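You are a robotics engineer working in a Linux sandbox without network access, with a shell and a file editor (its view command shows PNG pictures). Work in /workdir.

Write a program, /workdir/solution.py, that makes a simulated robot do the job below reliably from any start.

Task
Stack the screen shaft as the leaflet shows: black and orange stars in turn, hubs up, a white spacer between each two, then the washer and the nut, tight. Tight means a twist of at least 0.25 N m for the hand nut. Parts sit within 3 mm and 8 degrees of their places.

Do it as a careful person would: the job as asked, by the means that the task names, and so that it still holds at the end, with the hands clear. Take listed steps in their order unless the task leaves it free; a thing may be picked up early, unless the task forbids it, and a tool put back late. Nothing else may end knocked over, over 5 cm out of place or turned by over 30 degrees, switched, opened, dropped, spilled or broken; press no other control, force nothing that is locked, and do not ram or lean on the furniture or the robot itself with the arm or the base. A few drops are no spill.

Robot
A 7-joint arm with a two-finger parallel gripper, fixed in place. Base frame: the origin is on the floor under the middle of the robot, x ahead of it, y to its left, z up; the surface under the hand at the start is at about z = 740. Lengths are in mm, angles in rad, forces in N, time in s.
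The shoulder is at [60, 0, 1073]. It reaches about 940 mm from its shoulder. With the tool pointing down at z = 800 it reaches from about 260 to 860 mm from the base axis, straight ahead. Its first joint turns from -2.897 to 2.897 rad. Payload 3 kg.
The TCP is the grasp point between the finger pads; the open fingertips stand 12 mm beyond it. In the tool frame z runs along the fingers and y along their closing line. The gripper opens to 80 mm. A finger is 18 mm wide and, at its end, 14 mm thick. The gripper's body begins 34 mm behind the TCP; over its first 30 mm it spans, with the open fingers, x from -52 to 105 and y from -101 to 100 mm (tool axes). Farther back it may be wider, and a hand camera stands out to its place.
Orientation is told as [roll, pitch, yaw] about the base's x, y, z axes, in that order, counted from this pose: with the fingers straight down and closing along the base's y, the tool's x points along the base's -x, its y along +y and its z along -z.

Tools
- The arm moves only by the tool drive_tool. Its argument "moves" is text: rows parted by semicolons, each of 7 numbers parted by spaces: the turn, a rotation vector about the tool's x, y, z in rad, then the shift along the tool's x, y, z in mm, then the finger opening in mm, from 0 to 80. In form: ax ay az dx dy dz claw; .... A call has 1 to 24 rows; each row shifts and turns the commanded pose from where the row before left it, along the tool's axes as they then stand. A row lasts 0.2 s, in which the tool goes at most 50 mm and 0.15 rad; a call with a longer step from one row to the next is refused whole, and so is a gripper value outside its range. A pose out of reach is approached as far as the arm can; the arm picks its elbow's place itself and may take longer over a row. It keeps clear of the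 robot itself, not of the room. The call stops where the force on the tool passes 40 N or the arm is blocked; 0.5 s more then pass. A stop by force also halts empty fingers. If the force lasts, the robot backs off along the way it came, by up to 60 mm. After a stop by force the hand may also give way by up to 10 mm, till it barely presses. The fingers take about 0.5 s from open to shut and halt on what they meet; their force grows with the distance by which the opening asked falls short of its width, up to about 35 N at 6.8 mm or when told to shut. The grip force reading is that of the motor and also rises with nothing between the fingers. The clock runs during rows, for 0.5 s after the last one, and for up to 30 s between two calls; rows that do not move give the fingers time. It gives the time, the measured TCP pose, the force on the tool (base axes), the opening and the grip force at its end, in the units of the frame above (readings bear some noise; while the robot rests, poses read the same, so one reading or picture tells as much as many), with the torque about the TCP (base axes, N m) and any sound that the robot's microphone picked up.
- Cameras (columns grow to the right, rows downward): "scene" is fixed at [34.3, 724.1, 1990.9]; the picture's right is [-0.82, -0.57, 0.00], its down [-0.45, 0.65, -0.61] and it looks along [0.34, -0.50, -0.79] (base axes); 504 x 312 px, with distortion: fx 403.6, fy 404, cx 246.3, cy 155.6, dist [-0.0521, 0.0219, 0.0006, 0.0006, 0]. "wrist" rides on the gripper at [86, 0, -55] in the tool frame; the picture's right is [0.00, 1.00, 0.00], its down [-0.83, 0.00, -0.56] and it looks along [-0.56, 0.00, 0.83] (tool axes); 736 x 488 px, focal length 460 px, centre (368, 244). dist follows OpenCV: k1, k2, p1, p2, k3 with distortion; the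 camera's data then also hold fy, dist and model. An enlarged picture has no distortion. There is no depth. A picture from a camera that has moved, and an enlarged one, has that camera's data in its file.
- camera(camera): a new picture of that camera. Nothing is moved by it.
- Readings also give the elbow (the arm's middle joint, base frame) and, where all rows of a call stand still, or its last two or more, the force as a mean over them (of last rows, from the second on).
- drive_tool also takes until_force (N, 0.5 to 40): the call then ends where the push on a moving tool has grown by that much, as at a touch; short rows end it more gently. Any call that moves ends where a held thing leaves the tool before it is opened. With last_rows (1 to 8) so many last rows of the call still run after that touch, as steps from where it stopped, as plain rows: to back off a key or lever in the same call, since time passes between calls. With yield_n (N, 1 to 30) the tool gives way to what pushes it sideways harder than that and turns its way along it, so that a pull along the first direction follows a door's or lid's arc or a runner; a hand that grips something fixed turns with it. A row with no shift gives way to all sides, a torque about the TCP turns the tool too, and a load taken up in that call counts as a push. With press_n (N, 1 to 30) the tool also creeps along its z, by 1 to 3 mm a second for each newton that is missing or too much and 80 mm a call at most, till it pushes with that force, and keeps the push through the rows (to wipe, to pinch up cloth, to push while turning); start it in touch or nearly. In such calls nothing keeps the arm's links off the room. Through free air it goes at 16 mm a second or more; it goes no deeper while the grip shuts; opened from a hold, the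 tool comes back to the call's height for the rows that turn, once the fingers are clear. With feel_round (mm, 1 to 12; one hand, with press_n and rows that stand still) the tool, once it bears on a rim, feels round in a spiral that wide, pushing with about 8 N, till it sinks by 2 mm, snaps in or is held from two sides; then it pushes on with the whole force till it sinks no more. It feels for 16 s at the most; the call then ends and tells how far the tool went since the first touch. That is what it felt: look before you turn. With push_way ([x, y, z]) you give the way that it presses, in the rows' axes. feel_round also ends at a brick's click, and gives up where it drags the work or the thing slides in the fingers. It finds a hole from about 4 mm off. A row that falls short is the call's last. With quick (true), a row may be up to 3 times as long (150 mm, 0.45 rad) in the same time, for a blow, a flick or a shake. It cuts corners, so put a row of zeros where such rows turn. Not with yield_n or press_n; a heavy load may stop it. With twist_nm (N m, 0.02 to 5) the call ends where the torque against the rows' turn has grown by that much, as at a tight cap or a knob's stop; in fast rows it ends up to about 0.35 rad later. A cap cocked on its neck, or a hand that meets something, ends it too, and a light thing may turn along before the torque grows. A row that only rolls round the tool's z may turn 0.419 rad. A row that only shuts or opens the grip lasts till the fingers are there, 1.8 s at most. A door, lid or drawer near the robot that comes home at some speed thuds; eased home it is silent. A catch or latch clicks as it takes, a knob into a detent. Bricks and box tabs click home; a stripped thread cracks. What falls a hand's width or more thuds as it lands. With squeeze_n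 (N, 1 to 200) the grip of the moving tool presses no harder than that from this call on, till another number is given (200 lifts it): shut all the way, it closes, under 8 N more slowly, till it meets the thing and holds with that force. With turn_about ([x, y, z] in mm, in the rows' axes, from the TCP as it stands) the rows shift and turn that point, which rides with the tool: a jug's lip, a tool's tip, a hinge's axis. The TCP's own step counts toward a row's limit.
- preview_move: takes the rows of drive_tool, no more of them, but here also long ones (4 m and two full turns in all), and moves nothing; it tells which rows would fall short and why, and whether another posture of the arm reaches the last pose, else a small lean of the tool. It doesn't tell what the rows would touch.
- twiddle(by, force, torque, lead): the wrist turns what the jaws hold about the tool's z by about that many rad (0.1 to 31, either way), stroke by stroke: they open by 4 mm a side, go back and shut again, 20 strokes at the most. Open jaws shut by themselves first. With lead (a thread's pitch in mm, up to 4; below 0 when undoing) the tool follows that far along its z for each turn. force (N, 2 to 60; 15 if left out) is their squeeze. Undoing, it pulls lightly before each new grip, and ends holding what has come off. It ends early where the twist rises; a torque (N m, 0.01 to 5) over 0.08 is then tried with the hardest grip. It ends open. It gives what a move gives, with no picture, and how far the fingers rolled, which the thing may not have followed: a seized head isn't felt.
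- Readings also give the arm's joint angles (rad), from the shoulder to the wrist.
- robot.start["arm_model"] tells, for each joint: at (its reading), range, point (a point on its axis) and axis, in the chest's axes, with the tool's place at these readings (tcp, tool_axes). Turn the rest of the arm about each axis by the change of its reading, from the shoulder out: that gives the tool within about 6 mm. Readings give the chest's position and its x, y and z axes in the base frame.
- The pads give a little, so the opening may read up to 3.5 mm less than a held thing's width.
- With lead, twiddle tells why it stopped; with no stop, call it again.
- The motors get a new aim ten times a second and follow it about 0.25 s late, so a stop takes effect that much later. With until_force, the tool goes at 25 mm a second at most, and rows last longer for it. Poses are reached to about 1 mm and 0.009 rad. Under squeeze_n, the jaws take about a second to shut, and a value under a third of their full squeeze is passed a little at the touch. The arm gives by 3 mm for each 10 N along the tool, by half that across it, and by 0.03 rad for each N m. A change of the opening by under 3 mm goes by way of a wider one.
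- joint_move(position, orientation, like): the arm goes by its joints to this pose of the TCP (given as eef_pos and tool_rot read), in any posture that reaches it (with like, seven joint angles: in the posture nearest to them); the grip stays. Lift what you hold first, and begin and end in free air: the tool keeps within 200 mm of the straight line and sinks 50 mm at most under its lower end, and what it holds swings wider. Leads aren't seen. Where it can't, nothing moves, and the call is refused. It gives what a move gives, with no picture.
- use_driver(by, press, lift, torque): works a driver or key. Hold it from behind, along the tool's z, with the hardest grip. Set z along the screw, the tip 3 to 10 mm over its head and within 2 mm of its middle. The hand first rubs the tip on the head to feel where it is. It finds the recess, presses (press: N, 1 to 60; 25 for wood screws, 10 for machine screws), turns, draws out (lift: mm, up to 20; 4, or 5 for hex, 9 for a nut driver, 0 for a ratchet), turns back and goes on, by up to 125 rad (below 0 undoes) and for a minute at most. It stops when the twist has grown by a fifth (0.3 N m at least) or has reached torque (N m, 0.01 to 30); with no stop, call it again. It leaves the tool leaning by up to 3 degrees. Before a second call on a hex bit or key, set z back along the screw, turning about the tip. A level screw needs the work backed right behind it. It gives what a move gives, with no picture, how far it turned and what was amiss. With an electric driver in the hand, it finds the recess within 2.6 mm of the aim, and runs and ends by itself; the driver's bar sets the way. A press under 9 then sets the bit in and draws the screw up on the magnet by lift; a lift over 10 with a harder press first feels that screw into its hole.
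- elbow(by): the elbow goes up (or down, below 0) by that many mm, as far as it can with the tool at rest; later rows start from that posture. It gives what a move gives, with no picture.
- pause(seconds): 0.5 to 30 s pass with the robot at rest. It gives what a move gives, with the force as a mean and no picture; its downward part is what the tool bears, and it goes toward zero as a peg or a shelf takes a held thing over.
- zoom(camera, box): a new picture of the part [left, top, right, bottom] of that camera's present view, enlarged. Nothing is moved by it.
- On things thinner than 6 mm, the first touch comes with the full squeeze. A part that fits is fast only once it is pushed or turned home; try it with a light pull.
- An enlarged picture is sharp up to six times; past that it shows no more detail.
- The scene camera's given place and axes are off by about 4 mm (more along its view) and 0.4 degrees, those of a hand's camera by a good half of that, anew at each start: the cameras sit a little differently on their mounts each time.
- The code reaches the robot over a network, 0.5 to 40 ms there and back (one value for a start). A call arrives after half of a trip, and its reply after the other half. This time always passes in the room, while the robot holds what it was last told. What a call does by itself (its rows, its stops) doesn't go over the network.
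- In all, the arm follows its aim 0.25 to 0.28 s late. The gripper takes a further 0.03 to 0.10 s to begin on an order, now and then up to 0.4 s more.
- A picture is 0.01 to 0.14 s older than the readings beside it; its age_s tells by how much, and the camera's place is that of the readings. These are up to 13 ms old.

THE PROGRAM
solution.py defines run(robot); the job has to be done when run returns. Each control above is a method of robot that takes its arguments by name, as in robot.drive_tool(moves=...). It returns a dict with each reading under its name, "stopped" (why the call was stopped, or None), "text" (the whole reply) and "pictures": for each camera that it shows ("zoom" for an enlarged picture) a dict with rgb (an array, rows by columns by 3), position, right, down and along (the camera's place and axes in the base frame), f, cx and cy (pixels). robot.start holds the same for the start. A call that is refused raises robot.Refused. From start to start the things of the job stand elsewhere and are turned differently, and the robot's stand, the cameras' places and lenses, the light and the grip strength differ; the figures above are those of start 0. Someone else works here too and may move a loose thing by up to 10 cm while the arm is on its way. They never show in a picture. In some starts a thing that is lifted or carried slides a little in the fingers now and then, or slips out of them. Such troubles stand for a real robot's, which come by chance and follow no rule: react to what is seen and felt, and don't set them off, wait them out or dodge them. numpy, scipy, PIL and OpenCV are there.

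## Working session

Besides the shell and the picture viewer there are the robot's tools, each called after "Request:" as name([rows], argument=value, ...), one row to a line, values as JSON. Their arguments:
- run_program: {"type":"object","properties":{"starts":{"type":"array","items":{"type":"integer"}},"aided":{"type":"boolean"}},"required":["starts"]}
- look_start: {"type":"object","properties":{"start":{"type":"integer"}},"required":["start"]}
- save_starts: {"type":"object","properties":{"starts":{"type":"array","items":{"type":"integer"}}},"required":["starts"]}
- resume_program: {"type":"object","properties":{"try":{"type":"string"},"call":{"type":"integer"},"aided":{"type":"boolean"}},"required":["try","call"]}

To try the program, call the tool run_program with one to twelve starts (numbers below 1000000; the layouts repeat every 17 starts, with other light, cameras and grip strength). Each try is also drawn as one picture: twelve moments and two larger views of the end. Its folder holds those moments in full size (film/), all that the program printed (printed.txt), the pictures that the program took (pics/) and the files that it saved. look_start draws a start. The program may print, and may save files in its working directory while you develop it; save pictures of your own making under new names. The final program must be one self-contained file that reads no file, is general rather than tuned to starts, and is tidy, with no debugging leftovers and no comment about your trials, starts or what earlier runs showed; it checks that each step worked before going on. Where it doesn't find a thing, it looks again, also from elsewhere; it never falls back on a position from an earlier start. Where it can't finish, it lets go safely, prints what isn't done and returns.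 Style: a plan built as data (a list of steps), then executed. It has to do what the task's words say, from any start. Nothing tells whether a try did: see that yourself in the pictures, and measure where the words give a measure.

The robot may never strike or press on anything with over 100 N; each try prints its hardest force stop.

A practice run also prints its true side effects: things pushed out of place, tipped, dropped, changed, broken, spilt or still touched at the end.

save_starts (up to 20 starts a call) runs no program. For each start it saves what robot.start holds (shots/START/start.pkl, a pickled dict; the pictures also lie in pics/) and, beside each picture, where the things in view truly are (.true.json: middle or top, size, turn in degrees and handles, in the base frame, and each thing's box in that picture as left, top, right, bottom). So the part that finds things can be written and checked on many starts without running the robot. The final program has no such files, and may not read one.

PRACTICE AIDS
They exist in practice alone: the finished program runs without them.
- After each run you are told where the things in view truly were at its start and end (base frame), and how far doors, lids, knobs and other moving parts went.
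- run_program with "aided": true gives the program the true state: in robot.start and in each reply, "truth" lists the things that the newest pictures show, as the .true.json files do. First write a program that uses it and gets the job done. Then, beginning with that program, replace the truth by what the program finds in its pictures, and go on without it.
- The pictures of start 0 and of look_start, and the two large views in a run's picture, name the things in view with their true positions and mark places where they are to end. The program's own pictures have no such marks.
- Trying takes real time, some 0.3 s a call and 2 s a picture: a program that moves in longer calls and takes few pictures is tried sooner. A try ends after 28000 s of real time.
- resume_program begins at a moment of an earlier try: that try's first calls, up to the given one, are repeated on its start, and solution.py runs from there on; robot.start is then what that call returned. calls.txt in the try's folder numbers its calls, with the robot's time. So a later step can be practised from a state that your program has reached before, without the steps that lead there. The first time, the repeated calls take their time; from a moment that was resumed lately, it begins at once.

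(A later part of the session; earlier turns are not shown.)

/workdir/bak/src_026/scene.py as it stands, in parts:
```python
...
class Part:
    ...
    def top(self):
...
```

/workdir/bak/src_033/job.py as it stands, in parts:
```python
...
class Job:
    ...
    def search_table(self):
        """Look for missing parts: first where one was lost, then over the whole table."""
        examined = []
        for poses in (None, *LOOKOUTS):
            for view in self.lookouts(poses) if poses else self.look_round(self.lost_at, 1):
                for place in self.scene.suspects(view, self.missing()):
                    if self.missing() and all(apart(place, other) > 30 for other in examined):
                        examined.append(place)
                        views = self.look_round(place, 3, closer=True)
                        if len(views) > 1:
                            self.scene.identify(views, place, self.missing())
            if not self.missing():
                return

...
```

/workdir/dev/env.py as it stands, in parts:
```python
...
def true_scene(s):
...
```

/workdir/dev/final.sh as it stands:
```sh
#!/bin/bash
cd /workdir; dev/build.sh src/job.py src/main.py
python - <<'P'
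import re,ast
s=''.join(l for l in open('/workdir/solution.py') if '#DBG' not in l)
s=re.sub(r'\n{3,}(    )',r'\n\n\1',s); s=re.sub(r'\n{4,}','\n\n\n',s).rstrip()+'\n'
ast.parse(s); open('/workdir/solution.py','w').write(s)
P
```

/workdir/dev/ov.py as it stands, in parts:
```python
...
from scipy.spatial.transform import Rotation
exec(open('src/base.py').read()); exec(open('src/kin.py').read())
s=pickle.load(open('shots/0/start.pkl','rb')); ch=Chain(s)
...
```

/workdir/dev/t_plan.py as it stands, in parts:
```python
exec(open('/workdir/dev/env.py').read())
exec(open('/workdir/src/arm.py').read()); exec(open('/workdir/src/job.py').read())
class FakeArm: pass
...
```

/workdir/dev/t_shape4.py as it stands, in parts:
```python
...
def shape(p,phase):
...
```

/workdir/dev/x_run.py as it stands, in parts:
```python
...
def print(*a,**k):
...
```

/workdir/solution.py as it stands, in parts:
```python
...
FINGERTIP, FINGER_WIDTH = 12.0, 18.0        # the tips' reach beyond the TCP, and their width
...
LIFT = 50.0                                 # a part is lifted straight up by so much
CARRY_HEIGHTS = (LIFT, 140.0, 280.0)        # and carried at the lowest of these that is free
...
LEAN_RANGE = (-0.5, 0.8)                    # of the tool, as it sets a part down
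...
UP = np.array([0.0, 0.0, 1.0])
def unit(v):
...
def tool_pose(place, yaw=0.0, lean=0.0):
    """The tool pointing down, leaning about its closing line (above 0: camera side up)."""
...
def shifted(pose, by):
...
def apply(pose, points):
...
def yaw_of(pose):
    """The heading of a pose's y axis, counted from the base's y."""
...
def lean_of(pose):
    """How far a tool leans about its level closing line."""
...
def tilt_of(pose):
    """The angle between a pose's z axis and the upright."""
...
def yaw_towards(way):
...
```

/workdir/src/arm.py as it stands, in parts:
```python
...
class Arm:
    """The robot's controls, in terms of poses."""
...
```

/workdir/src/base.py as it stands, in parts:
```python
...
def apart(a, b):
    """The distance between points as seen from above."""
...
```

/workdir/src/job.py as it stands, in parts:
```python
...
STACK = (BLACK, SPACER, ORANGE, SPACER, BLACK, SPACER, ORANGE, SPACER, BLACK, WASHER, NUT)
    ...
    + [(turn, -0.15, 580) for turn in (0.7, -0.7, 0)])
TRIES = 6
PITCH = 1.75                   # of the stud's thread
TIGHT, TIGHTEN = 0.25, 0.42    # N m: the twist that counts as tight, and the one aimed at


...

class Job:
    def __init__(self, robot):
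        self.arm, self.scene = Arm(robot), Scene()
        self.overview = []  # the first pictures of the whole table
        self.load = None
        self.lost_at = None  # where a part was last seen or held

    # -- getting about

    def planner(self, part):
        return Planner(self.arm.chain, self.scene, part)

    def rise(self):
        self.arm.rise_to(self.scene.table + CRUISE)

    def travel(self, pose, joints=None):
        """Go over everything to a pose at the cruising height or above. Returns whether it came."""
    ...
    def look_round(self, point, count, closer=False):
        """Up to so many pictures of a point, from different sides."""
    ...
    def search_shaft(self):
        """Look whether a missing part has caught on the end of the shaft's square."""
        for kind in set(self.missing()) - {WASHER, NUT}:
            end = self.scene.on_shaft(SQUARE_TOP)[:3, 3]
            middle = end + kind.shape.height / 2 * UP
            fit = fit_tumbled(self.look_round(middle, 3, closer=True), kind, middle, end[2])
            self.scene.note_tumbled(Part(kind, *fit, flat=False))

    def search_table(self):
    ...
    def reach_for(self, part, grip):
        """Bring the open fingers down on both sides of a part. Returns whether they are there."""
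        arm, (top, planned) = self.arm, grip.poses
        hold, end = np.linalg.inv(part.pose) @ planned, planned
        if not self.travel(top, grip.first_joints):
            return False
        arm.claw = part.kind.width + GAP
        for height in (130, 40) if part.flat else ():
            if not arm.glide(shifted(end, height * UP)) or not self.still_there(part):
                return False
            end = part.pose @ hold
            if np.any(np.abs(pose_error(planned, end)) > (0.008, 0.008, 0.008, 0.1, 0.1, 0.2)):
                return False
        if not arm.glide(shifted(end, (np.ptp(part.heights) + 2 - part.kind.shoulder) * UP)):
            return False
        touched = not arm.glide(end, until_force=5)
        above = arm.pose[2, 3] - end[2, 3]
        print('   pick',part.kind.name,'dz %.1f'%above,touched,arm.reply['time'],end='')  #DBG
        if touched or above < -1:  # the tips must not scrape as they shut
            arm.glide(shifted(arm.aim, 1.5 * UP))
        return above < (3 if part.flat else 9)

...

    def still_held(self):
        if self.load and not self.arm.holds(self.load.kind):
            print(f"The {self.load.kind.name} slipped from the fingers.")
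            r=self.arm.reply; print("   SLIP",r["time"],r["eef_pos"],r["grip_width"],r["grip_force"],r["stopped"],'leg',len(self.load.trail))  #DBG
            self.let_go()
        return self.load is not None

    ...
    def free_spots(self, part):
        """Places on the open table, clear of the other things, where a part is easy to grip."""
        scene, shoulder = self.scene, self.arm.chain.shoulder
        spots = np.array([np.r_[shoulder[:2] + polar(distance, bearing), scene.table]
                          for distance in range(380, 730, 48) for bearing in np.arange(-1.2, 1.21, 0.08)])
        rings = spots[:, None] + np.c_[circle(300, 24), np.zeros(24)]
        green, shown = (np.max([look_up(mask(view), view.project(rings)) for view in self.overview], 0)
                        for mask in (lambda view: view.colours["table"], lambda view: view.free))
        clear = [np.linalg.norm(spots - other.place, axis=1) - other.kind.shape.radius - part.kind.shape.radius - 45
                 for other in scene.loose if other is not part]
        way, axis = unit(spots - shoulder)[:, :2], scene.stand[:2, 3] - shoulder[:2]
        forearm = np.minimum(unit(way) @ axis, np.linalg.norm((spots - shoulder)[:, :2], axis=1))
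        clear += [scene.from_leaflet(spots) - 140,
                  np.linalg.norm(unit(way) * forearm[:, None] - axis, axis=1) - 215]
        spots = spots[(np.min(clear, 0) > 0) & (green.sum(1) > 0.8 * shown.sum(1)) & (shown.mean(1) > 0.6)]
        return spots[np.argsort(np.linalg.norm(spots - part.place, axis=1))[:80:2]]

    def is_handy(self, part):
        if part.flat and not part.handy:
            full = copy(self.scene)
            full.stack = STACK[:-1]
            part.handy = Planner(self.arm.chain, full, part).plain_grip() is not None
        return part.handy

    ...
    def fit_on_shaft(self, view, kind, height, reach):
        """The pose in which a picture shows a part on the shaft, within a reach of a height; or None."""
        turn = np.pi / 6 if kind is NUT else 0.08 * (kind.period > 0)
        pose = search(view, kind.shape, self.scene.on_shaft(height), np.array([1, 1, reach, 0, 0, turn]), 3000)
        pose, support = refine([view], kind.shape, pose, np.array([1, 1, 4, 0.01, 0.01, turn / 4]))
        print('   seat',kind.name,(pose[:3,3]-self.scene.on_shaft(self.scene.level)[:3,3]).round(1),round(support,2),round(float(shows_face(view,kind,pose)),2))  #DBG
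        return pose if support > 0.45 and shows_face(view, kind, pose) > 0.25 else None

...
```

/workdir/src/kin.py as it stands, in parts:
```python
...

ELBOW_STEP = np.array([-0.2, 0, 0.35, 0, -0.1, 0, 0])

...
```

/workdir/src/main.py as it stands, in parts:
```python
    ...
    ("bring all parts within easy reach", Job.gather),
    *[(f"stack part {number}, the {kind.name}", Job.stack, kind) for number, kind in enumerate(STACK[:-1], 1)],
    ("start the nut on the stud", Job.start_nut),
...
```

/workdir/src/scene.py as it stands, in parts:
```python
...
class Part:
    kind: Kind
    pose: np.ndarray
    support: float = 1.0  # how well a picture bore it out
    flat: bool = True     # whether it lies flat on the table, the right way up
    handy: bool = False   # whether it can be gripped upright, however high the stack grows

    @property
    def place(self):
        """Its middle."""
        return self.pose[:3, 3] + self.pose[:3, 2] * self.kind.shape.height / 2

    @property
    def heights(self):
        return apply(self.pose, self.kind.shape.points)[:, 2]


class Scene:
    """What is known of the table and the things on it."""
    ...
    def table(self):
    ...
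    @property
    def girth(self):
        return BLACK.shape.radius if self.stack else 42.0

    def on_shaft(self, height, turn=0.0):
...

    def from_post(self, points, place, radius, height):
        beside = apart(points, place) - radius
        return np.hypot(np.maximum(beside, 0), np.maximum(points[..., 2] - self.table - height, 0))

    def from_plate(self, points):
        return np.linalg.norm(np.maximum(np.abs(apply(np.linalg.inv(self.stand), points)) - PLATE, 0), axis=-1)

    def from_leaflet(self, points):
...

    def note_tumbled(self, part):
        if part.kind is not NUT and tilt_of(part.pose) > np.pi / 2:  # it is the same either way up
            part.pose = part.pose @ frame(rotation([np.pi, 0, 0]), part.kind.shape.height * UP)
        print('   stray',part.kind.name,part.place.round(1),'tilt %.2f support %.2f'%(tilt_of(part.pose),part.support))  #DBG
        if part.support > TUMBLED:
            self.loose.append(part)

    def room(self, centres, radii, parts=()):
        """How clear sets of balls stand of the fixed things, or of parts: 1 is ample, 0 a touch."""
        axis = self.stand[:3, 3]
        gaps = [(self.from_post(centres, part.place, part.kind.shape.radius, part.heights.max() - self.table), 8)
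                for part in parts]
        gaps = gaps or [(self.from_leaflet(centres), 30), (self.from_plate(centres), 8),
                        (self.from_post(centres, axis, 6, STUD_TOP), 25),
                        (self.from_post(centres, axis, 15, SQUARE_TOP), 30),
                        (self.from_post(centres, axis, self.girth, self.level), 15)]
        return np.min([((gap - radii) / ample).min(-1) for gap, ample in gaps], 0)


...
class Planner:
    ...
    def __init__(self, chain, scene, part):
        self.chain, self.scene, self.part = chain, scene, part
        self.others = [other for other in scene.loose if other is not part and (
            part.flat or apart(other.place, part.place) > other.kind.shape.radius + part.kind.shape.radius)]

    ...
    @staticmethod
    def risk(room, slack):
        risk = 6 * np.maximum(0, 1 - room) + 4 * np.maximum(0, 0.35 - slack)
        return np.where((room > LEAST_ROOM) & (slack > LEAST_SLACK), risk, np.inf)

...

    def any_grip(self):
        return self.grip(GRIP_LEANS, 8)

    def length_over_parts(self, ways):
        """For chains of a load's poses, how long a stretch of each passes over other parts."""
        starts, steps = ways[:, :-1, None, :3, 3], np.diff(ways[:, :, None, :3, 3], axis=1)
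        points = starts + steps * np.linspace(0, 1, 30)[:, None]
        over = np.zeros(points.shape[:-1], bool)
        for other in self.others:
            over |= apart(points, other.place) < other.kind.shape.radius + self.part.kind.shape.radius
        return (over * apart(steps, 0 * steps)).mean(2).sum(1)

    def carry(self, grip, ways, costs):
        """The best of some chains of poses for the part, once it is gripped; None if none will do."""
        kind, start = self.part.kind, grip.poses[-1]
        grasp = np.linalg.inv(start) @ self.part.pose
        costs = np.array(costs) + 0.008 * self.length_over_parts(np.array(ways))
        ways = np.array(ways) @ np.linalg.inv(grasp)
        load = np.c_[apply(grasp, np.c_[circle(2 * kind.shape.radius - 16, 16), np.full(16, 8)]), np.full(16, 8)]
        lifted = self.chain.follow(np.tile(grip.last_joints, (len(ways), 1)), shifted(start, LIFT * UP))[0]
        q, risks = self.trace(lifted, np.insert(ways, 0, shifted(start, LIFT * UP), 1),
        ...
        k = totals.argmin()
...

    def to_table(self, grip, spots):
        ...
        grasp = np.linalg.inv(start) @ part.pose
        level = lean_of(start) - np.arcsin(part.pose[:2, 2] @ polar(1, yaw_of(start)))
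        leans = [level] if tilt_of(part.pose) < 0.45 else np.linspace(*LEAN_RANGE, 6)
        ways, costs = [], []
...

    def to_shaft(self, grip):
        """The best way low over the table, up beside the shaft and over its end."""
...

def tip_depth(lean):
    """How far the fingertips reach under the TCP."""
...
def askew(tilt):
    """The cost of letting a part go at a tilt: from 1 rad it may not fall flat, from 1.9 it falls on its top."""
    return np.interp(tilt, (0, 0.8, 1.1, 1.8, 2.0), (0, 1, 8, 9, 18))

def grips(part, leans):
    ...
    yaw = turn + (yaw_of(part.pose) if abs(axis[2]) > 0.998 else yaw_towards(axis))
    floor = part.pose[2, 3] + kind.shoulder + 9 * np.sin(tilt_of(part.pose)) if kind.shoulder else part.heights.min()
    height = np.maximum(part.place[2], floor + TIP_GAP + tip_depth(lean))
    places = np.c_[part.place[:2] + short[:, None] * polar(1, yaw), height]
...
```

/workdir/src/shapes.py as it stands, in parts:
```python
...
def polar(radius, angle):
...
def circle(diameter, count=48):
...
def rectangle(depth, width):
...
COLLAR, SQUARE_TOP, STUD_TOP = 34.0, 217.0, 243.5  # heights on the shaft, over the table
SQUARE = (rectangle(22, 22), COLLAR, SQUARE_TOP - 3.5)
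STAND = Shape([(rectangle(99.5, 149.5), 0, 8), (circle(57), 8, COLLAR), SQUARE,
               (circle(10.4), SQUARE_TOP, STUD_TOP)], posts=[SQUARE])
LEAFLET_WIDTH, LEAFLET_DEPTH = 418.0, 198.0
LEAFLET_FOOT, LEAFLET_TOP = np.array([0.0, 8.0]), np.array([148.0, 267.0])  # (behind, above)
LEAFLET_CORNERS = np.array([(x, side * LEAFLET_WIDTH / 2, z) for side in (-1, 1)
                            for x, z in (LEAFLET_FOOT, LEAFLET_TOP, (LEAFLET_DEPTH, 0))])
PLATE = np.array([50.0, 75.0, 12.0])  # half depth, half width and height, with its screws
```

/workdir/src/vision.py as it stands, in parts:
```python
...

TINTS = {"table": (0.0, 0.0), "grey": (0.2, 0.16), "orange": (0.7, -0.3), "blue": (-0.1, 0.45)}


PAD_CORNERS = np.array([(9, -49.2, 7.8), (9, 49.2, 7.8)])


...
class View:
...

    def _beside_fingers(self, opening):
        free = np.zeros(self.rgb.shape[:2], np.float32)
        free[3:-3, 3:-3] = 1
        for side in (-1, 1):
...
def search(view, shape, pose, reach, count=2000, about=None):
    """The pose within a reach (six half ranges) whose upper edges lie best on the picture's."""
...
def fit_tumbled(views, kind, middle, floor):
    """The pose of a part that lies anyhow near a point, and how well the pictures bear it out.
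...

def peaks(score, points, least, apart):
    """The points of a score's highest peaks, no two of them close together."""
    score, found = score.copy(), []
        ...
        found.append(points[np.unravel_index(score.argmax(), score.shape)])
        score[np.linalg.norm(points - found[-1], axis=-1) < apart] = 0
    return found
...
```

```bash
cd /workdir; cat > /tmp/t.py <<'E'
exec(open("/workdir/dev/lib.py").read())
rng=np.random.default_rng(0); out=[]
for s in range(17):
    st,sc=true_scene(s); r=[]
    for p in sc.loose:
        q=p.place+np.c_[polar(rng.uniform(50,100,2000),rng.uniform(0,7*np.pi*2,2000)),np.zeros(2000)]
        ok=(sc.from_leaflet(q)>p.kind.shape.radius)&(sc.from_plate(q)>p.kind.shape.radius)
        for o in sc.loose:
            if o is not p: ok&=apart(q,o.place)>o.kind.shape.radius+p.kind.shape.radius
        d=apart(q[ok],np.array([60.,0]))
        r.append([(d>t).mean() for t in (898,915,940,960)])
    out.append(np.sum(r,0)/11); print(s,len(sc.loose),out[-1].round(3),sorted(round(float(apart(p.place,np.array([60.,0])))) for p in sc.loose)[-4:])
print((np.mean(out,0)*100).round(2))
E
python /tmp/t.py; grep -h -A2 "look .* 0\.[0-4]" runs/037*/log.txt | grep -E "look|identify" | cut -c1-70
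```

```text
0 11 [0.02 0.01 0.   0.  ] [692, 712, 769, 844]
1 11 [0.01 0.   0.   0.  ] [686, 688, 706, 823]
2 11 [0. 0. 0. 0.] [654, 717, 756, 795]
3 11 [0.06 0.04 0.02 0.  ] [772, 779, 825, 874]
4 11 [0.02 0.01 0.   0.  ] [795, 797, 827, 831]
5 11 [0.01 0.   0.   0.  ] [693, 716, 777, 819]
6 11 [0.01 0.   0.   0.  ] [696, 705, 718, 828]
7 11 [0.02 0.01 0.   0.  ] [727, 759, 797, 838]
8 11 [0.02 0.01 0.   0.  ] [713, 749, 807, 842]
9 11 [0.09 0.07 0.03 0.01] [737, 745, 867, 882]
10 11 [0. 0. 0. 0.] [789, 792, 792, 793]
11 11 [0.02 0.   0.   0.  ] [757, 774, 823, 825]
12 11 [0. 0. 0. 0.] [710, 714, 742, 775]
13 11 [0.04 0.03 0.01 0.  ] [741, 744, 789, 867]
14 11 [0. 0. 0. 0.] [702, 734, 737, 752]
15 11 [0.05 0.04 0.02 0.01] [749, 765, 799, 883]
16 11 [0. 0. 0. 0.] [658, 669, 715, 753]
[2.05 1.31 0.47 0.13]
   look spacer [12.8 -2.6] 0.12 167.9
   identify spacer [ 730. -214.  744.] flat 0.98 0.66
   look orange star [-13.1  -6.6] 0.09 234.0
   identify orange star [ 584. -218.  744.] flat 0.95 0.71
   look orange star [-10.8  -8.8] 0.11 273.2
   identify orange star [519. 331. 744.] flat 0.96 0.71
   look orange star [-6.2  3.1] 0.1 193.5
   identify orange star [ 532. -226.  744.] flat 0.96 0.66
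```

```bash
cd /workdir; python - <<'E'
def sub(f,a,b):
    s=open(f).read(); assert s.count(a)==1,(f,a,s.count(a)); open(f,'w').write(s.replace(a,b))
def cut(f,a,b,new):
    s=open(f).read(); i=s.index(a); j=s.index(b,i) if b else len(s); open(f,'w').write(s[:i]+new+s[j:])
V,S,J,A,K,H='src/vision.py','src/scene.py','src/job.py','src/arm.py','src/kin.py','src/shapes.py'
# scene
sub(S,'''    @property
    def heights(self):
        return apply(self.pose, self.kind.shape.points)[:, 2]
''','''    @property
    def radius(self):
        return self.kind.shape.radius

    @property
    def heights(self):
        """The z of the points on its edges."""
        return apply(self.pose, self.kind.shape.points)[:, 2]
''')
sub(S,'''    def girth(self):
''','''    def girth(self):
        """The radius of what stands round the shaft."""
''')
sub(S,'''    def from_post(self, points, place, radius, height):
''','''    def from_post(self, points, place, radius, height):
        """The distance of points from an upright cylinder on the table."""
''')
sub(S,'''        return np.linalg.norm(np.maximum(np.abs(apply(np.linalg.inv(self.stand), points)) - PLATE, 0), axis=-1)
''','''        local = apply(np.linalg.inv(self.stand), points)
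        return np.linalg.norm(np.maximum(np.abs(local) - PLATE, 0), axis=-1)
''')
sub(S,'''        gaps = [(self.from_post(centres, part.place, part.kind.shape.radius, part.heights.max() - self.table), 8)
''','''        gaps = [(self.from_post(centres, part.place, part.radius, part.heights.max() - self.table), 8)
''')
sub(S,"apart(other.place, part.place) > other.kind.shape.radius + part.kind.shape.radius)]","apart(other.place, part.place) > other.radius + part.radius)]")
sub(S,"other.kind.shape.radius + self.part.kind.shape.radius","other.radius + self.part.radius")
sub(S,'''    def note_tumbled(self, part):
''','''    def note_tumbled(self, part):
        """Add a part that does not lie flat on the table, if the pictures bore it out."""
''')
sub(S,'''    def risk(room, slack):
''','''    def risk(room, slack):
        """The cost of little room and of joints near their stops; endless where either is too small."""
''')
sub(S,'''    def any_grip(self):
''','''    def any_grip(self):
        """The best way to a grip at any lean, or None."""
''')
sub(S,'''        load = np.c_[apply(grasp, np.c_[circle(2 * kind.shape.radius - 16, 16), np.full(16, 8)]), np.full(16, 8)]
''','''        radii = np.full(16, 8)  # of a ring of balls that stands for the part
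        load = np.c_[apply(grasp, np.c_[circle(2 * self.part.radius - 16, 16), radii]), radii]
''')
cut(S,'''        level = lean_of(start)''','''    def to_shaft''','''        levelling = lean_of(start) - np.arcsin(part.pose[:2, 2] @ polar(1, yaw_of(start)))
        leans = [levelling] if tilt_of(part.pose) < 0.45 else np.linspace(*LEAN_RANGE, 6)
        ways, costs = [], []
        for spot in spots[::len(leans) // 2 or 1]:
            turn = yaw_towards(spot - shoulder) - yaw_towards(part.place - shoulder)
            for lean in leans:
                turned = Part(part.kind, tool_pose((0, 0, 0), yaw_of(start) + turn, lean) @ grasp)
                lowest = min(turned.heights.min(), 0.5 - tip_depth(lean))
                end = shifted(turned.pose, spot - (*turned.place[:2], lowest))
                cost = 0.002 * apart(spot, self.scene.stand[:3, 3]) + askew(tilt_of(end))
                for height in CARRY_HEIGHTS:
                    ways.append([shifted(part.pose, height * UP), shifted(end, height * UP),
                                 shifted(end, LIFT * UP), end])
                    costs.append(cost + 0.008 * height)
        return self.carry(grip, ways, costs) if ways else None

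''')
sub(S,'''    """The cost of letting a part go at a tilt: from 1 rad it may not fall flat, from 1.9 it falls on its top."""
''','''    """The cost of letting a part go at a tilt: from 1 rad it may stay on its side, from 1.9 turn over."""
''')
sub(S,'''    floor = part.pose[2, 3] + kind.shoulder + 9 * np.sin(tilt_of(part.pose)) if kind.shoulder else part.heights.min()
''','''    floor = part.heights.min()
    if kind.shoulder:
        floor = part.pose[2, 3] + kind.shoulder + FINGER_WIDTH / 2 * np.sin(tilt_of(part.pose))
''')
# job
cut(J,'''        clear = [np.linalg.norm(spots - other.place''','''        spots = spots[(np.min(clear''','''        clear = [apart(spots, other.place) - other.radius - part.radius - 45
                 for other in scene.loose if other is not part]
        clear.append(scene.from_leaflet(spots) - 140)
        way, shaft = unit((spots - shoulder)[:, :2]), scene.stand[:2, 3] - shoulder[:2]
        along = np.minimum(way @ shaft, apart(spots, shoulder))
        clear.append(apart(way * along[:, None], shaft) - 215)  # the forearm has to pass the shaft
''')
sub(J,'''        pose = search(view, kind.shape, self.scene.on_shaft(height), np.array([1, 1, reach, 0, 0, turn]), 3000)
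''','''        pose = self.scene.on_shaft(height)
        pose = search(view, kind.shape, pose, np.array([1, 1, reach, 0, 0, turn]), 3000)
''')
sub(J,'''    def is_handy(self, part):
''','''    def is_handy(self, part):
        """Whether a part can be fetched as it lies, however high the stack grows."""
''')
sub(S,"    handy: bool = False   # whether it can be gripped upright, however high the stack grows","    handy: bool = False   # whether it is known to be easy to fetch")
sub(J,'''    def still_held(self):
''','''    def still_held(self):
        """Whether the fingers still hold the load. If not, they open and it counts as lost."""
''')
sub(J,'''    kind: Kind
    grasp: np.ndarray  # its pose in the tool frame
    origin: np.ndarray  # its pose where it lay
    flat: bool
    trail: list        # the tool poses passed since
''','''    kind: Kind
    grasp: np.ndarray   # its pose in the tool frame
    origin: np.ndarray  # its pose where it lay
    flat: bool          # whether it lay flat there
    trail: list         # the tool poses passed since
''')
sub(J,'''class Job:
    def __init__(self, robot):
        self.arm, self.scene = Arm(robot), Scene()
        self.overview = []  # the first pictures of the whole table
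        self.load = None
        self.lost_at = None  # where a part was last seen or held
''','''class Job:
    """The steps of the job, and what they know between them."""

    def __init__(self, robot):
        self.arm, self.scene = Arm(robot), Scene()
        self.overview = []   # the first pictures of the whole table
        self.load = None     # the part in the fingers
        self.lost_at = None  # where a part was last seen or held
''')
sub(J,'''TRIES = 6
PITCH = 1.75                   # of the stud's thread
TIGHT, TIGHTEN = 0.25, 0.42    # N m: the twist that counts as tight, and the one aimed at
''','''TRIES = 6                    # at a step, before it is given up
PITCH = 1.75                 # of the stud's thread
TIGHT, TIGHTEN = 0.25, 0.42  # the twist that counts as tight, and the one aimed at
''')
sub(J,'''            views = self.look_round''','''            views = self.look_round''') if False else None
sub(J,'''            fit = fit_tumbled(self.look_round(middle, 3, closer=True), kind, middle, end[2])
            self.scene.note_tumbled(Part(kind, *fit, flat=False))
''','''            views = self.look_round(middle, 3, closer=True)
            if len(views) > 1:
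                self.scene.note_tumbled(Part(kind, *fit_tumbled(views, kind, middle, end[2]), flat=False))
''')
sub(J,'''        if touched or above < -1:  # the tips must not scrape as they shut
''','''        if touched or above < -1:  # the tips must not scrape as they shut
''')
sub('src/main.py','''    *[(f"stack part {number}, the {kind.name}", Job.stack, kind) for number, kind in enumerate(STACK[:-1], 1)],''','''    *[(f"stack part {k}, the {kind.name}", Job.stack, kind) for k, kind in enumerate(STACK[:-1], 1)],''')
# vision
sub(V,'''TINTS = {"table": (0.0, 0.0), "grey": (0.2, 0.16), "orange": (0.7, -0.3), "blue": (-0.1, 0.45)}


PAD_CORNERS = np.array([(9, -49.2, 7.8), (9, 49.2, 7.8)])
''','''TINTS = {  # the logarithms of red and of blue over green, less the table's
    "table": (0.0, 0.0), "grey": (0.2, 0.16), "orange": (0.7, -0.3), "blue": (-0.1, 0.45)}
PAD_CORNERS = np.array([(9, -49.2, 7.8), (9, 49.2, 7.8)])  # of the open fingers, in the tool frame
''')
sub(V,'''def peaks(score, points, least, apart):
    """The points of a score's highest peaks, no two of them close together."""''','''def peaks(score, points, least, spacing):
    """The points of a score's highest peaks, no two of them close together."""''')
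sub(V,"axis=-1) < apart] = 0","axis=-1) < spacing] = 0")
sub(V,'''    def _beside_fingers(self, opening):
''','''    def _beside_fingers(self, opening):
        """The mask of the picture's pixels that the fingers leave free."""
''')
sub(K,"ELBOW_STEP = np.array([-0.2, 0, 0.35, 0, -0.1, 0, 0])","ELBOW_STEP = np.array([-0.2, 0, 0.35, 0, -0.1, 0, 0])  # swings the elbow aside, the tool nearly still")
sub(H,'''SQUARE = (rectangle(22, 22)''','''SQUARE = (rectangle(22, 22)''')
sub(H,'''LEAFLET_WIDTH, LEAFLET_DEPTH = 418.0, 198.0
''','''PLATE = np.array([50.0, 75.0, 12.0])  # half depth, half width and height, with its screws
LEAFLET_WIDTH, LEAFLET_DEPTH = 418.0, 198.0
''')
s=open(H).read(); i=s.rindex('PLATE = np.array'); open(H,'w').write(s[:i].rstrip()+'\n')
E
dev/final.sh; awk 'length>110{print FILENAME": "FNR": "length": "$0}' solution.py; python - <<'E'
import ast,re
s=open('/workdir/solution.py').read(); t=ast.parse(s)
names=[n.name for n in ast.walk(t) if isinstance(n,(ast.FunctionDef,ast.ClassDef))]+[x.id for n in t.body if isinstance(n,ast.Assign) for x in ast.walk(n) if isinstance(x,ast.Name) and isinstance(x.ctx,ast.Store)]
print([n for n in names if len(re.findall(r'\b'+n+r'\b',s))<2])
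exec(s)
E
dev/build.sh src/job.py dev/x_run.py
```

```text
['run']
```

Request:
run_program(starts=[51,57,61,64,67,71,72,77,81,83,86,87])

```text
start 51: the program ran to its end; ended at 723 s after 337 calls; force stops 0; side effects: none; picture: runs/038_start51/film.png
truly, at the start (base frame, mm): screen star middle [501.0, 127.0, 752.0], turned -73.0 degrees; star spacer middle [750.0, -174.0, 748.0], turned -60.0 degrees; screen star middle [514.0, -230.0, 752.0], turned -83.0 degrees; star spacer middle [667.0, -204.0, 748.0], turned -134.0 degrees; screen star middle [494.0, -434.0, 752.0], turned -90.0 degrees; star spacer middle [658.0, -349.0, 748.0], turned -57.0 degrees; screen star middle [533.0, 317.0, 752.0], turned -76.0 degrees; star spacer middle [787.0, -429.0, 748.0], turned -121.0 degrees; screen star middle [710.0, 180.0, 752.0], turned -40.0 degrees; end washer middle [721.0, -68.0, 745.0], turned -63.0 degrees; hand nut middle [763.0, 312.0, 750.0], turned -85.0 degrees
truly, at the end (base frame, mm): screen star middle [590.0, -50.0, 786.0], turned -90.0 degrees; screen star middle [590.0, -50.0, 826.0], turned -90.0 degrees; screen star middle [590.0, -50.0, 945.0], turned -92.0 degrees; screen star middle [590.0, -50.0, 905.0], turned -92.0 degrees; screen star middle [590.0, -50.0, 865.0], turned -91.0 degrees; end washer middle [590.0, -50.0, 962.0], turned -67.0 degrees; hand nut middle [590.0, -50.0, 977.0], turned -157.0 degrees; leaflet middle [912.0, -12.0, 873.0], turned -90.0 degrees
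The nut holds 0.60 N m, 1.0 mm from its place.

start 57: the program ran to its end; ended at 623 s after 297 calls; force stops 0; side effects: none; picture: runs/038_start57/film.png
truly, at the start (base frame, mm): screen star middle [450.0, 10.0, 752.0], turned 89.0 degrees; star spacer middle [608.0, -296.0, 748.0], turned -95.0 degrees; screen star middle [461.0, -265.0, 752.0], turned -38.0 degrees; star spacer middle [740.0, -231.0, 748.0], turned -158.0 degrees; screen star middle [450.0, -480.0, 752.0], turned 45.0 degrees; star spacer middle [687.0, -302.0, 748.0], turned -14.0 degrees; screen star middle [499.0, 245.0, 752.0], turned -69.0 degrees; star spacer middle [802.0, -367.0, 748.0], turned -116.0 degrees; screen star middle [701.0, 122.0, 752.0], turned -51.0 degrees; end washer middle [726.0, -72.0, 745.0], turned -36.0 degrees; hand nut middle [703.0, 289.0, 750.0], turned -113.0 degrees
truly, at the end (base frame, mm): screen star middle [590.0, -100.0, 786.0], turned 89.0 degrees; screen star middle [590.0, -101.0, 826.0], turned 0.0 degrees; screen star middle [590.0, -100.0, 945.0], turned 88.0 degrees; screen star middle [590.0, -101.0, 905.0], turned -90.0 degrees; screen star middle [589.0, -100.0, 866.0], turned -90.0 degrees; end washer middle [589.0, -100.0, 962.0], turned -38.0 degrees; hand nut middle [590.0, -100.0, 977.0], turned -147.0 degrees; leaflet middle [919.0, -58.0, 873.0], turned -91.0 degrees
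The nut holds 0.45 N m, 0.2 mm from its place.

start 61: the program ran to its end; ended at 687 s after 294 calls; force stops 0; side effects: none; picture: runs/038_start61/film.png
truly, at the start (base frame, mm): screen star middle [538.0, 174.0, 752.0], turned -56.0 degrees; star spacer middle [847.0, -54.0, 748.0], turned -58.0 degrees; screen star middle [626.0, -164.0, 752.0], turned -178.0 degrees; star spacer middle [757.0, -139.0, 748.0], turned -147.0 degrees; screen star middle [551.0, -331.0, 752.0], turned 179.0 degrees; star spacer middle [762.0, -281.0, 748.0], turned -18.0 degrees; screen star middle [629.0, 366.0, 752.0], turned -73.0 degrees; star spacer middle [741.0, -405.0, 748.0], turned -116.0 degrees; screen star middle [775.0, 179.0, 752.0], turned -53.0 degrees; end washer middle [852.0, 27.0, 745.0], turned -81.0 degrees; hand nut middle [783.0, 329.0, 750.0], turned -64.0 degrees
truly, at the end (base frame, mm): screen star middle [690.0, 0.0, 865.0], turned -91.0 degrees; screen star middle [690.0, -1.0, 826.0], turned 180.0 degrees; screen star middle [690.0, 0.0, 945.0], turned 178.0 degrees; screen star middle [690.0, 0.0, 905.0], turned -91.0 degrees; screen star middle [690.0, 0.0, 786.0], turned -90.0 degrees; end washer middle [691.0, 0.0, 962.0], turned -88.0 degrees; hand nut middle [690.0, 0.0, 977.0], turned -163.0 degrees; leaflet middle [1019.0, 0.0, 873.0], turned -90.0 degrees
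The nut holds 0.51 N m, 0.5 mm from its place.

start 64: the program ran to its end; ended at 524 s after 302 calls; force stops 0; side effects: none; picture: runs/038_start64/film.png
truly, at the start (base frame, mm): screen star middle [481.0, 125.0, 752.0], turned -59.0 degrees; star spacer middle [618.0, -160.0, 748.0], turned -90.0 degrees; screen star middle [461.0, -150.0, 752.0], turned -74.0 degrees; star spacer middle [743.0, -202.0, 748.0], turned -45.0 degrees; screen star middle [539.0, -340.0, 752.0], turned -113.0 degrees; star spacer middle [715.0, -297.0, 748.0], turned -23.0 degrees; screen star middle [512.0, 381.0, 752.0], turned -81.0 degrees; star spacer middle [855.0, -347.0, 748.0], turned -87.0 degrees; screen star middle [759.0, 244.0, 752.0], turned -73.0 degrees; end washer middle [799.0, 90.0, 745.0], turned -95.0 degrees; hand nut middle [737.0, 405.0, 750.0], turned -121.0 degrees
truly, at the end (base frame, mm): screen star middle [481.0, 125.0, 752.0], turned -59.0 degrees; star spacer middle [618.0, -160.0, 748.0], turned -90.0 degrees; screen star middle [461.0, -150.0, 752.0], turned -74.0 degrees; star spacer middle [743.0, -202.0, 748.0], turned -45.0 degrees; screen star middle [539.0, -340.0, 752.0], turned -113.0 degrees; star spacer middle [695.0, -331.0, 748.0], turned -25.0 degrees; screen star middle [512.0, 381.0, 752.0], turned -81.0 degrees; star spacer middle [855.0, -347.0, 748.0], turned -87.0 degrees; screen star middle [759.0, 244.0, 752.0], turned -73.0 degrees; end washer middle [403.0, 255.0, 745.0], turned -66.0 degrees; hand nut middle [668.0, 381.0, 750.0], turned -120.0 degrees; leaflet middle [955.0, -90.0, 873.0], turned -86.0 degrees
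TROUBLE gather the parts could not be brought within easy reach 520.6

start 67: the program ran to its end; ended at 633 s after 277 calls; force stops 0; side effects: none; picture: runs/038_start67/film.png
truly, at the start (base frame, mm): screen star middle [442.0, 93.0, 752.0], turned -108.0 degrees; star spacer middle [650.0, -128.0, 748.0], turned -62.0 degrees; screen star middle [488.0, -171.0, 752.0], turned -86.0 degrees; star spacer middle [682.0, -215.0, 748.0], turned -120.0 degrees; screen star middle [483.0, -340.0, 752.0], turned -89.0 degrees; star spacer middle [654.0, -307.0, 748.0], turned 151.0 degrees; screen star middle [463.0, 378.0, 752.0], turned -99.0 degrees; star spacer middle [636.0, -423.0, 748.0], turned -72.0 degrees; screen star middle [776.0, 232.0, 752.0], turned -16.0 degrees; end washer middle [689.0, 64.0, 745.0], turned -97.0 degrees; hand nut middle [595.0, 372.0, 750.0], turned -93.0 degrees
truly, at the end (base frame, mm): screen star middle [590.0, 0.0, 786.0], turned -90.0 degrees; screen star middle [590.0, 0.0, 826.0], turned -91.0 degrees; screen star middle [590.0, 0.0, 945.0], turned -91.0 degrees; screen star middle [590.0, 0.0, 905.0], turned 179.0 degrees; screen star middle [590.0, 0.0, 866.0], turned 0.0 degrees; end washer middle [590.0, -1.0, 962.0], turned -98.0 degrees; hand nut middle [590.0, 0.0, 977.0], turned -151.0 degrees; leaflet middle [854.0, -116.0, 873.0], turned -88.0 degrees
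The nut holds 0.43 N m, 1.0 mm from its place.

start 71: the program ran to its end; ended at 742 s after 329 calls; force stops 0; side effects: none; picture: runs/038_start71/film.png
truly, at the start (base frame, mm): screen star middle [484.0, 96.0, 752.0], turned -77.0 degrees; star spacer middle [768.0, -83.0, 748.0], turned -1.0 degrees; screen star middle [590.0, -240.0, 752.0], turned -55.0 degrees; star spacer middle [806.0, -198.0, 748.0], turned -125.0 degrees; screen star middle [519.0, -433.0, 752.0], turned -125.0 degrees; star spacer middle [781.0, -295.0, 748.0], turned -79.0 degrees; screen star middle [474.0, 326.0, 752.0], turned -93.0 degrees; star spacer middle [864.0, -343.0, 748.0], turned -115.0 degrees; screen star middle [753.0, 182.0, 752.0], turned -43.0 degrees; end washer middle [811.0, 32.0, 745.0], turned -58.0 degrees; hand nut middle [802.0, 360.0, 750.0], turned 13.0 degrees
truly, at the end (base frame, mm): screen star middle [640.0, -51.0, 786.0], turned -90.0 degrees; screen star middle [640.0, -50.0, 826.0], turned 0.0 degrees; screen star middle [640.0, -50.0, 945.0], turned -93.0 degrees; screen star middle [640.0, -50.0, 905.0], turned 178.0 degrees; screen star middle [640.0, -50.0, 866.0], turned -90.0 degrees; end washer middle [639.0, -51.0, 962.0], turned -58.0 degrees; hand nut middle [640.0, -50.0, 977.0], turned -32.0 degrees; leaflet middle [968.0, -59.0, 873.0], turned -89.0 degrees
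The nut holds 0.60 N m, 0.3 mm from its place.

start 72: the program ran to its end; ended at 712 s after 316 calls; force stops 0; side effects: none; picture: runs/038_start72/film.png
truly, at the start (base frame, mm): screen star middle [528.0, 70.0, 752.0], turned 54.0 degrees; star spacer middle [835.0, -89.0, 748.0], turned 132.0 degrees; screen star middle [629.0, -189.0, 752.0], turned -107.0 degrees; star spacer middle [865.0, -189.0, 748.0], turned -116.0 degrees; screen star middle [662.0, -384.0, 752.0], turned 96.0 degrees; star spacer middle [800.0, -291.0, 748.0], turned -31.0 degrees; screen star middle [608.0, 382.0, 752.0], turned -76.0 degrees; star spacer middle [781.0, -413.0, 748.0], turned -58.0 degrees; screen star middle [810.0, 249.0, 752.0], turned -6.0 degrees; end washer middle [857.0, 11.0, 745.0], turned -2.0 degrees; hand nut middle [732.0, 417.0, 750.0], turned -104.0 degrees
truly, at the end (base frame, mm): screen star middle [690.0, 0.0, 786.0], turned 0.0 degrees; screen star middle [690.0, 0.0, 826.0], turned -90.0 degrees; screen star middle [690.0, 0.0, 945.0], turned 89.0 degrees; screen star middle [690.0, 0.0, 905.0], turned -91.0 degrees; screen star middle [690.0, 0.0, 866.0], turned -1.0 degrees; end washer middle [689.0, 1.0, 962.0], turned -6.0 degrees; hand nut middle [690.0, 0.0, 977.0], turned -148.0 degrees; leaflet middle [1019.0, -18.0, 873.0], turned -91.0 degrees
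The nut holds 0.52 N m, 0.3 mm from its place.

start 77: the program ran to its end; ended at 641 s after 294 calls; force stops 0; side effects: none; picture: runs/038_start77/film.png
truly, at the start (base frame, mm): screen star middle [483.0, 116.0, 752.0], turned -96.0 degrees; star spacer middle [715.0, -192.0, 748.0], turned -46.0 degrees; screen star middle [483.0, -184.0, 752.0], turned -53.0 degrees; star spacer middle [745.0, -273.0, 748.0], turned -115.0 degrees; screen star middle [527.0, -444.0, 752.0], turned -92.0 degrees; star spacer middle [862.0, -329.0, 748.0], turned -154.0 degrees; screen star middle [480.0, 307.0, 752.0], turned -103.0 degrees; star spacer middle [827.0, -436.0, 748.0], turned -58.0 degrees; screen star middle [698.0, 152.0, 752.0], turned -59.0 degrees; end washer middle [757.0, -43.0, 745.0], turned -53.0 degrees; hand nut middle [730.0, 326.0, 750.0], turned -87.0 degrees
truly, at the end (base frame, mm): screen star middle [640.0, -50.0, 865.0], turned -91.0 degrees; screen star middle [640.0, -50.0, 826.0], turned -1.0 degrees; screen star middle [640.0, -50.0, 945.0], turned -93.0 degrees; screen star middle [640.0, -50.0, 905.0], turned 178.0 degrees; screen star middle [640.0, -50.0, 786.0], turned -90.0 degrees; end washer middle [640.0, -50.0, 962.0], turned -59.0 degrees; hand nut middle [640.0, -50.0, 977.0], turned -162.0 degrees; leaflet middle [965.0, -45.0, 873.0], turned -91.0 degrees
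The nut holds 0.55 N m, 0.6 mm from its place.

start 81: the program ran to its end; ended at 528 s after 303 calls; force stops 0; side effects: none; picture: runs/038_start81/film.png
truly, at the start (base frame, mm): screen star middle [481.0, 125.0, 752.0], turned -59.0 degrees; star spacer middle [618.0, -160.0, 748.0], turned -90.0 degrees; screen star middle [461.0, -150.0, 752.0], turned -74.0 degrees; star spacer middle [743.0, -202.0, 748.0], turned -45.0 degrees; screen star middle [539.0, -340.0, 752.0], turned -113.0 degrees; star spacer middle [715.0, -297.0, 748.0], turned -23.0 degrees; screen star middle [512.0, 381.0, 752.0], turned -81.0 degrees; star spacer middle [855.0, -347.0, 748.0], turned -87.0 degrees; screen star middle [759.0, 245.0, 752.0], turned -73.0 degrees; end washer middle [799.0, 90.0, 745.0], turned -95.0 degrees; hand nut middle [737.0, 405.0, 750.0], turned -121.0 degrees
truly, at the end (base frame, mm): screen star middle [481.0, 125.0, 752.0], turned -59.0 degrees; star spacer middle [618.0, -160.0, 748.0], turned -90.0 degrees; screen star middle [461.0, -150.0, 752.0], turned -74.0 degrees; star spacer middle [743.0, -202.0, 748.0], turned -45.0 degrees; screen star middle [539.0, -340.0, 752.0], turned -113.0 degrees; star spacer middle [693.0, -333.0, 748.0], turned -25.0 degrees; screen star middle [512.0, 381.0, 752.0], turned -81.0 degrees; star spacer middle [855.0, -347.0, 748.0], turned -87.0 degrees; screen star middle [759.0, 245.0, 752.0], turned -73.0 degrees; end washer middle [585.0, 221.0, 745.0], turned -83.0 degrees; hand nut middle [667.0, 381.0, 750.0], turned -119.0 degrees; leaflet middle [955.0, -90.0, 873.0], turned -86.0 degrees
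TROUBLE gather the parts could not be brought within easy reach 524.9

start 83: the program ran to its end; ended at 178 s after 78 calls; force stops 0; side effects: none; picture: runs/038_start83/film.png
truly, at the start (base frame, mm): screen star middle [527.0, 156.0, 752.0], turned -76.0 degrees; star spacer middle [791.0, -28.0, 748.0], turned -69.0 degrees; screen star middle [640.0, -140.0, 752.0], turned -55.0 degrees; star spacer middle [790.0, -165.0, 748.0], turned -96.0 degrees; screen star middle [651.0, -337.0, 752.0], turned -132.0 degrees; star spacer middle [788.0, -236.0, 748.0], turned -63.0 degrees; screen star middle [586.0, 425.0, 752.0], turned -92.0 degrees; star spacer middle [786.0, -333.0, 748.0], turned -77.0 degrees; screen star middle [752.0, 273.0, 752.0], turned -70.0 degrees; end washer middle [788.0, 137.0, 745.0], turned -87.0 degrees; hand nut middle [881.0, 326.0, 750.0], turned -130.0 degrees
truly, at the end (base frame, mm): screen star middle [527.0, 156.0, 752.0], turned -76.0 degrees; star spacer middle [611.0, 288.0, 748.0], turned -39.0 degrees; screen star middle [640.0, -140.0, 752.0], turned -55.0 degrees; star spacer middle [790.0, -165.0, 748.0], turned -96.0 degrees; screen star middle [651.0, -337.0, 752.0], turned -132.0 degrees; star spacer middle [788.0, -236.0, 748.0], turned -63.0 degrees; screen star middle [586.0, 425.0, 752.0], turned -92.0 degrees; star spacer middle [786.0, -333.0, 748.0], turned -77.0 degrees; screen star middle [418.0, 314.0, 752.0], turned -50.0 degrees; end washer middle [801.0, 47.0, 745.0], turned -85.0 degrees; hand nut middle [473.0, 586.0, 750.0], turned -96.0 degrees
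TROUBLE gather the arm cannot get at the washer 172.2

start 86: the program ran to its end; ended at 668 s after 311 calls; force stops 0; side effects: none; picture: runs/038_start86/film.png
truly, at the start (base frame, mm): screen star middle [420.0, 165.0, 752.0], turned -85.0 degrees; star spacer middle [729.0, -102.0, 748.0], turned -57.0 degrees; screen star middle [540.0, -190.0, 752.0], turned -55.0 degrees; star spacer middle [679.0, -221.0, 748.0], turned -101.0 degrees; screen star middle [469.0, -373.0, 752.0], turned -102.0 degrees; star spacer middle [699.0, -300.0, 748.0], turned -161.0 degrees; screen star middle [478.0, 374.0, 752.0], turned -83.0 degrees; star spacer middle [623.0, -392.0, 748.0], turned -116.0 degrees; screen star middle [701.0, 249.0, 752.0], turned -11.0 degrees; end washer middle [735.0, 66.0, 745.0], turned -94.0 degrees; hand nut middle [798.0, 364.0, 750.0], turned -93.0 degrees
truly, at the end (base frame, mm): screen star middle [590.0, 0.0, 786.0], turned -90.0 degrees; screen star middle [590.0, 0.0, 826.0], turned -1.0 degrees; screen star middle [590.0, 0.0, 945.0], turned -92.0 degrees; screen star middle [590.0, 0.0, 905.0], turned -91.0 degrees; screen star middle [590.0, 0.0, 865.0], turned -1.0 degrees; end washer middle [590.0, -1.0, 962.0], turned -96.0 degrees; hand nut middle [590.0, 0.0, 977.0], turned -163.0 degrees; leaflet middle [881.0, -91.0, 873.0], turned -92.0 degrees
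The nut holds 0.58 N m, 1.0 mm from its place.

start 87: the program ran to its end; ended at 682 s after 307 calls; force stops 0; side effects: none; picture: runs/038_start87/film.png
truly, at the start (base frame, mm): screen star middle [458.0, 81.0, 752.0], turned -44.0 degrees; star spacer middle [593.0, -225.0, 748.0], turned -66.0 degrees; screen star middle [417.0, -258.0, 752.0], turned -132.0 degrees; star spacer middle [739.0, -230.0, 748.0], turned -144.0 degrees; screen star middle [466.0, -493.0, 752.0], turned 101.0 degrees; star spacer middle [580.0, -315.0, 748.0], turned -62.0 degrees; screen star middle [433.0, 281.0, 752.0], turned -52.0 degrees; star spacer middle [653.0, -529.0, 748.0], turned -112.0 degrees; screen star middle [693.0, 104.0, 752.0], turned -58.0 degrees; end washer middle [713.0, -56.0, 745.0], turned -101.0 degrees; hand nut middle [768.0, 266.0, 750.0], turned -117.0 degrees
truly, at the end (base frame, mm): screen star middle [590.0, -100.0, 786.0], turned -90.0 degrees; screen star middle [589.0, -100.0, 826.0], turned -90.0 degrees; screen star middle [590.0, -100.0, 945.0], turned 178.0 degrees; screen star middle [590.0, -100.0, 905.0], turned -92.0 degrees; screen star middle [590.0, -100.0, 865.0], turned -91.0 degrees; end washer middle [589.0, -99.0, 962.0], turned -98.0 degrees; hand nut middle [590.0, -100.0, 977.0], turned -171.0 degrees; leaflet middle [919.0, -54.0, 873.0], turned -89.0 degrees
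The nut holds 0.54 N m, 0.2 mm from its place.
```

```bash
cd /workdir; head -24 runs/038_start64/log.txt | cut -c1-190; echo; cat runs/038_start83/log.txt | cut -c1-190; grep -h "bring out" runs/026_start13/log.txt runs/032_start30/log.txt
```

```text
   calib n 48 mad 0.07 max 0.7 [0.2 0.1 0.3 0.1]
stand [639.92  -0.58 739.94] -0.26 lens [ 1.9  0.5 -1.7] bl 0.84 bl 0.86 or 0.91 or 0.94 sp 0.99 sp 0.98 sp 0.98 wa 0.76 nu 0.94 sp 0.98 bl 0.77
  bring out nut [737. 405.] room 7.44 slack 0.62 swing 0 cost 0.61 yaw 1.04 lean -0.13 [666. 380.]
   pick nut dz 0.3 False 67.4 39.1 [0.9, -0.1, 0.2]
  bring out washer [800.  89.] room 1.33 slack 0.76 swing 2 cost 1.31 yaw -0.00 lean -0.13 [403. 256.]
   pick washer dz 0.3 False 90.9 49.6 [-0.1, 0.0, -0.4]
  bring out spacer [ 855. -348.] room 0.87 slack 0.31 swing 5 cost 7.15 yaw 3.03 lean 0.80 None
  bring out spacer [ 715. -298.] room 4.19 slack 0.82 swing 0 cost 0.00 yaw 0.31 lean 0.00 [ 695. -331.]
   pick spacer dz -1.1 False 120.7 42.8 [0.9, 0.6, 0.0]
  bring out spacer [ 855. -348.] room 0.87 slack 0.31 swing 5 cost 7.15 yaw 3.03 lean 0.80 None
  bring out spacer [ 695. -331.] room 5.01 slack 0.83 swing 0 cost 0.00 yaw 0.25 lean 0.00 [ 695. -331.]
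   pick spacer dz -0.0 False 147.9 43.3 [0.6, -0.4, 0.5]
  bring out spacer [ 855. -348.] room 0.87 slack 0.31 swing 5 cost 7.15 yaw 3.03 lean 0.80 None
  bring out spacer [ 695. -331.] room 5.01 slack 0.83 swing 0 cost 0.00 yaw 0.25 lean 0.00 [ 695. -331.]
   pick spacer dz -0.7 False 172.5 43.1 [0.1, 0.2, 0.4]
  bring out spacer [ 855. -348.] room 0.87 slack 0.31 swing 5 cost 7.15 yaw 3.03 lean 0.80 None
  bring out spacer [ 695. -331.] room 5.01 slack 0.83 swing 0 cost 0.00 yaw 0.25 lean 0.00 [ 695. -331.]
   pick spacer dz 0.3 False 199.6 43.3 [-0.6, 0.7, -0.6]
  bring out spacer [ 855. -348.] room 0.87 slack 0.31 swing 5 cost 7.15 yaw 3.03 lean 0.80 None
  bring out spacer [ 695. -331.] room 5.01 slack 0.83 swing 0 cost 0.00 yaw 0.25 lean 0.00 [ 695. -331.]
   pick spacer dz -0.0 False 224.8 43.1 [0.3, 0.4, 0.4]
  bring out spacer [ 855. -348.] room 0.87 slack 0.31 swing 5 cost 7.15 yaw 3.03 lean 0.80 None
  bring out spacer [ 695. -331.] room 5.01 slack 0.83 swing 0 cost 0.00 yaw 0.25 lean 0.00 [ 695. -331.]
   pick spacer dz 0.3 False 249.4 42.9 [0.5, 0.1, 0.2]

   calib n 53 mad 0.08 max 1.5 [-1.3  1.   0.8  1.3]
stand [690.2   49.98 739.54] -0.23 lens [-1.   2.1 -6.4] bl 0.83 bl 0.87 bl 0.88 or 0.92 or 0.95 sp 0.99 sp 0.99 sp 0.99 sp 0.99 wa 0.88 nu 0.96
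  bring out washer [789. 136.] room 1.33 slack 0.57 swing 4 cost 0.51 yaw -0.00 lean 0.00 [610. 286.]
   look washer [ -2.8 -10.5] 0.13 57.4
   identify washer [805.  40. 754.] flat 0.60 0.73
   stray washer [801.1  46.1 745.3] tilt 0.01 support 0.60
  bring out spacer [792. -29.] room 0.61 slack 0.73 swing 5 cost 3.89 yaw -3.13 lean 0.30 [610. 286.]
   pick spacer dz -0.6 False 106.9 42.7 [-0.1, 0.5, -0.5]
  bring out black star [753. 273.] room 3.29 slack 0.76 swing 0 cost 0.00 yaw 1.22 lean 0.00 [418. 314.]
   pick black star dz 0.6 False 136.5 45.2 [0.4, 0.0, -0.2]
  bring out nut [881. 325.] room 3.67 slack 0.35 swing 0 cost 2.56 yaw 2.97 lean 0.80 [463. 583.]
   pick nut dz 0.6 False 162.3 39.5 [-0.2, -0.2, 0.0]
TROUBLE gather the arm cannot get at the washer 172.2
real su 115
  bring out nut [738. 406.] room 7.50 slack 0.63 swing 0 cost 0.61 yaw 1.02 lean -0.13 [667. 380.]
  bring out washer [800.  90.] room 1.40 slack 0.75 swing 2 cost 1.44 yaw -0.00 lean -0.13 [587. 223.]
  bring out spacer [ 856. -348.] room 1.36 slack 0.10 swing 0 cost 3.85 yaw -2.74 lean 0.80 [ 517. -479.]
  bring out nut [737. 406.] room 7.54 slack 0.62 swing 0 cost 0.61 yaw 1.03 lean -0.13 [667. 380.]
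  bring out washer [800.  90.] room 1.40 slack 0.75 swing 2 cost 1.00 yaw -0.00 lean -0.13 [587. 223.]
  bring out spacer [ 855. -348.] room 1.39 slack 0.10 swing 0 cost 3.58 yaw -2.73 lean 0.80 [ 551. -514.]
```

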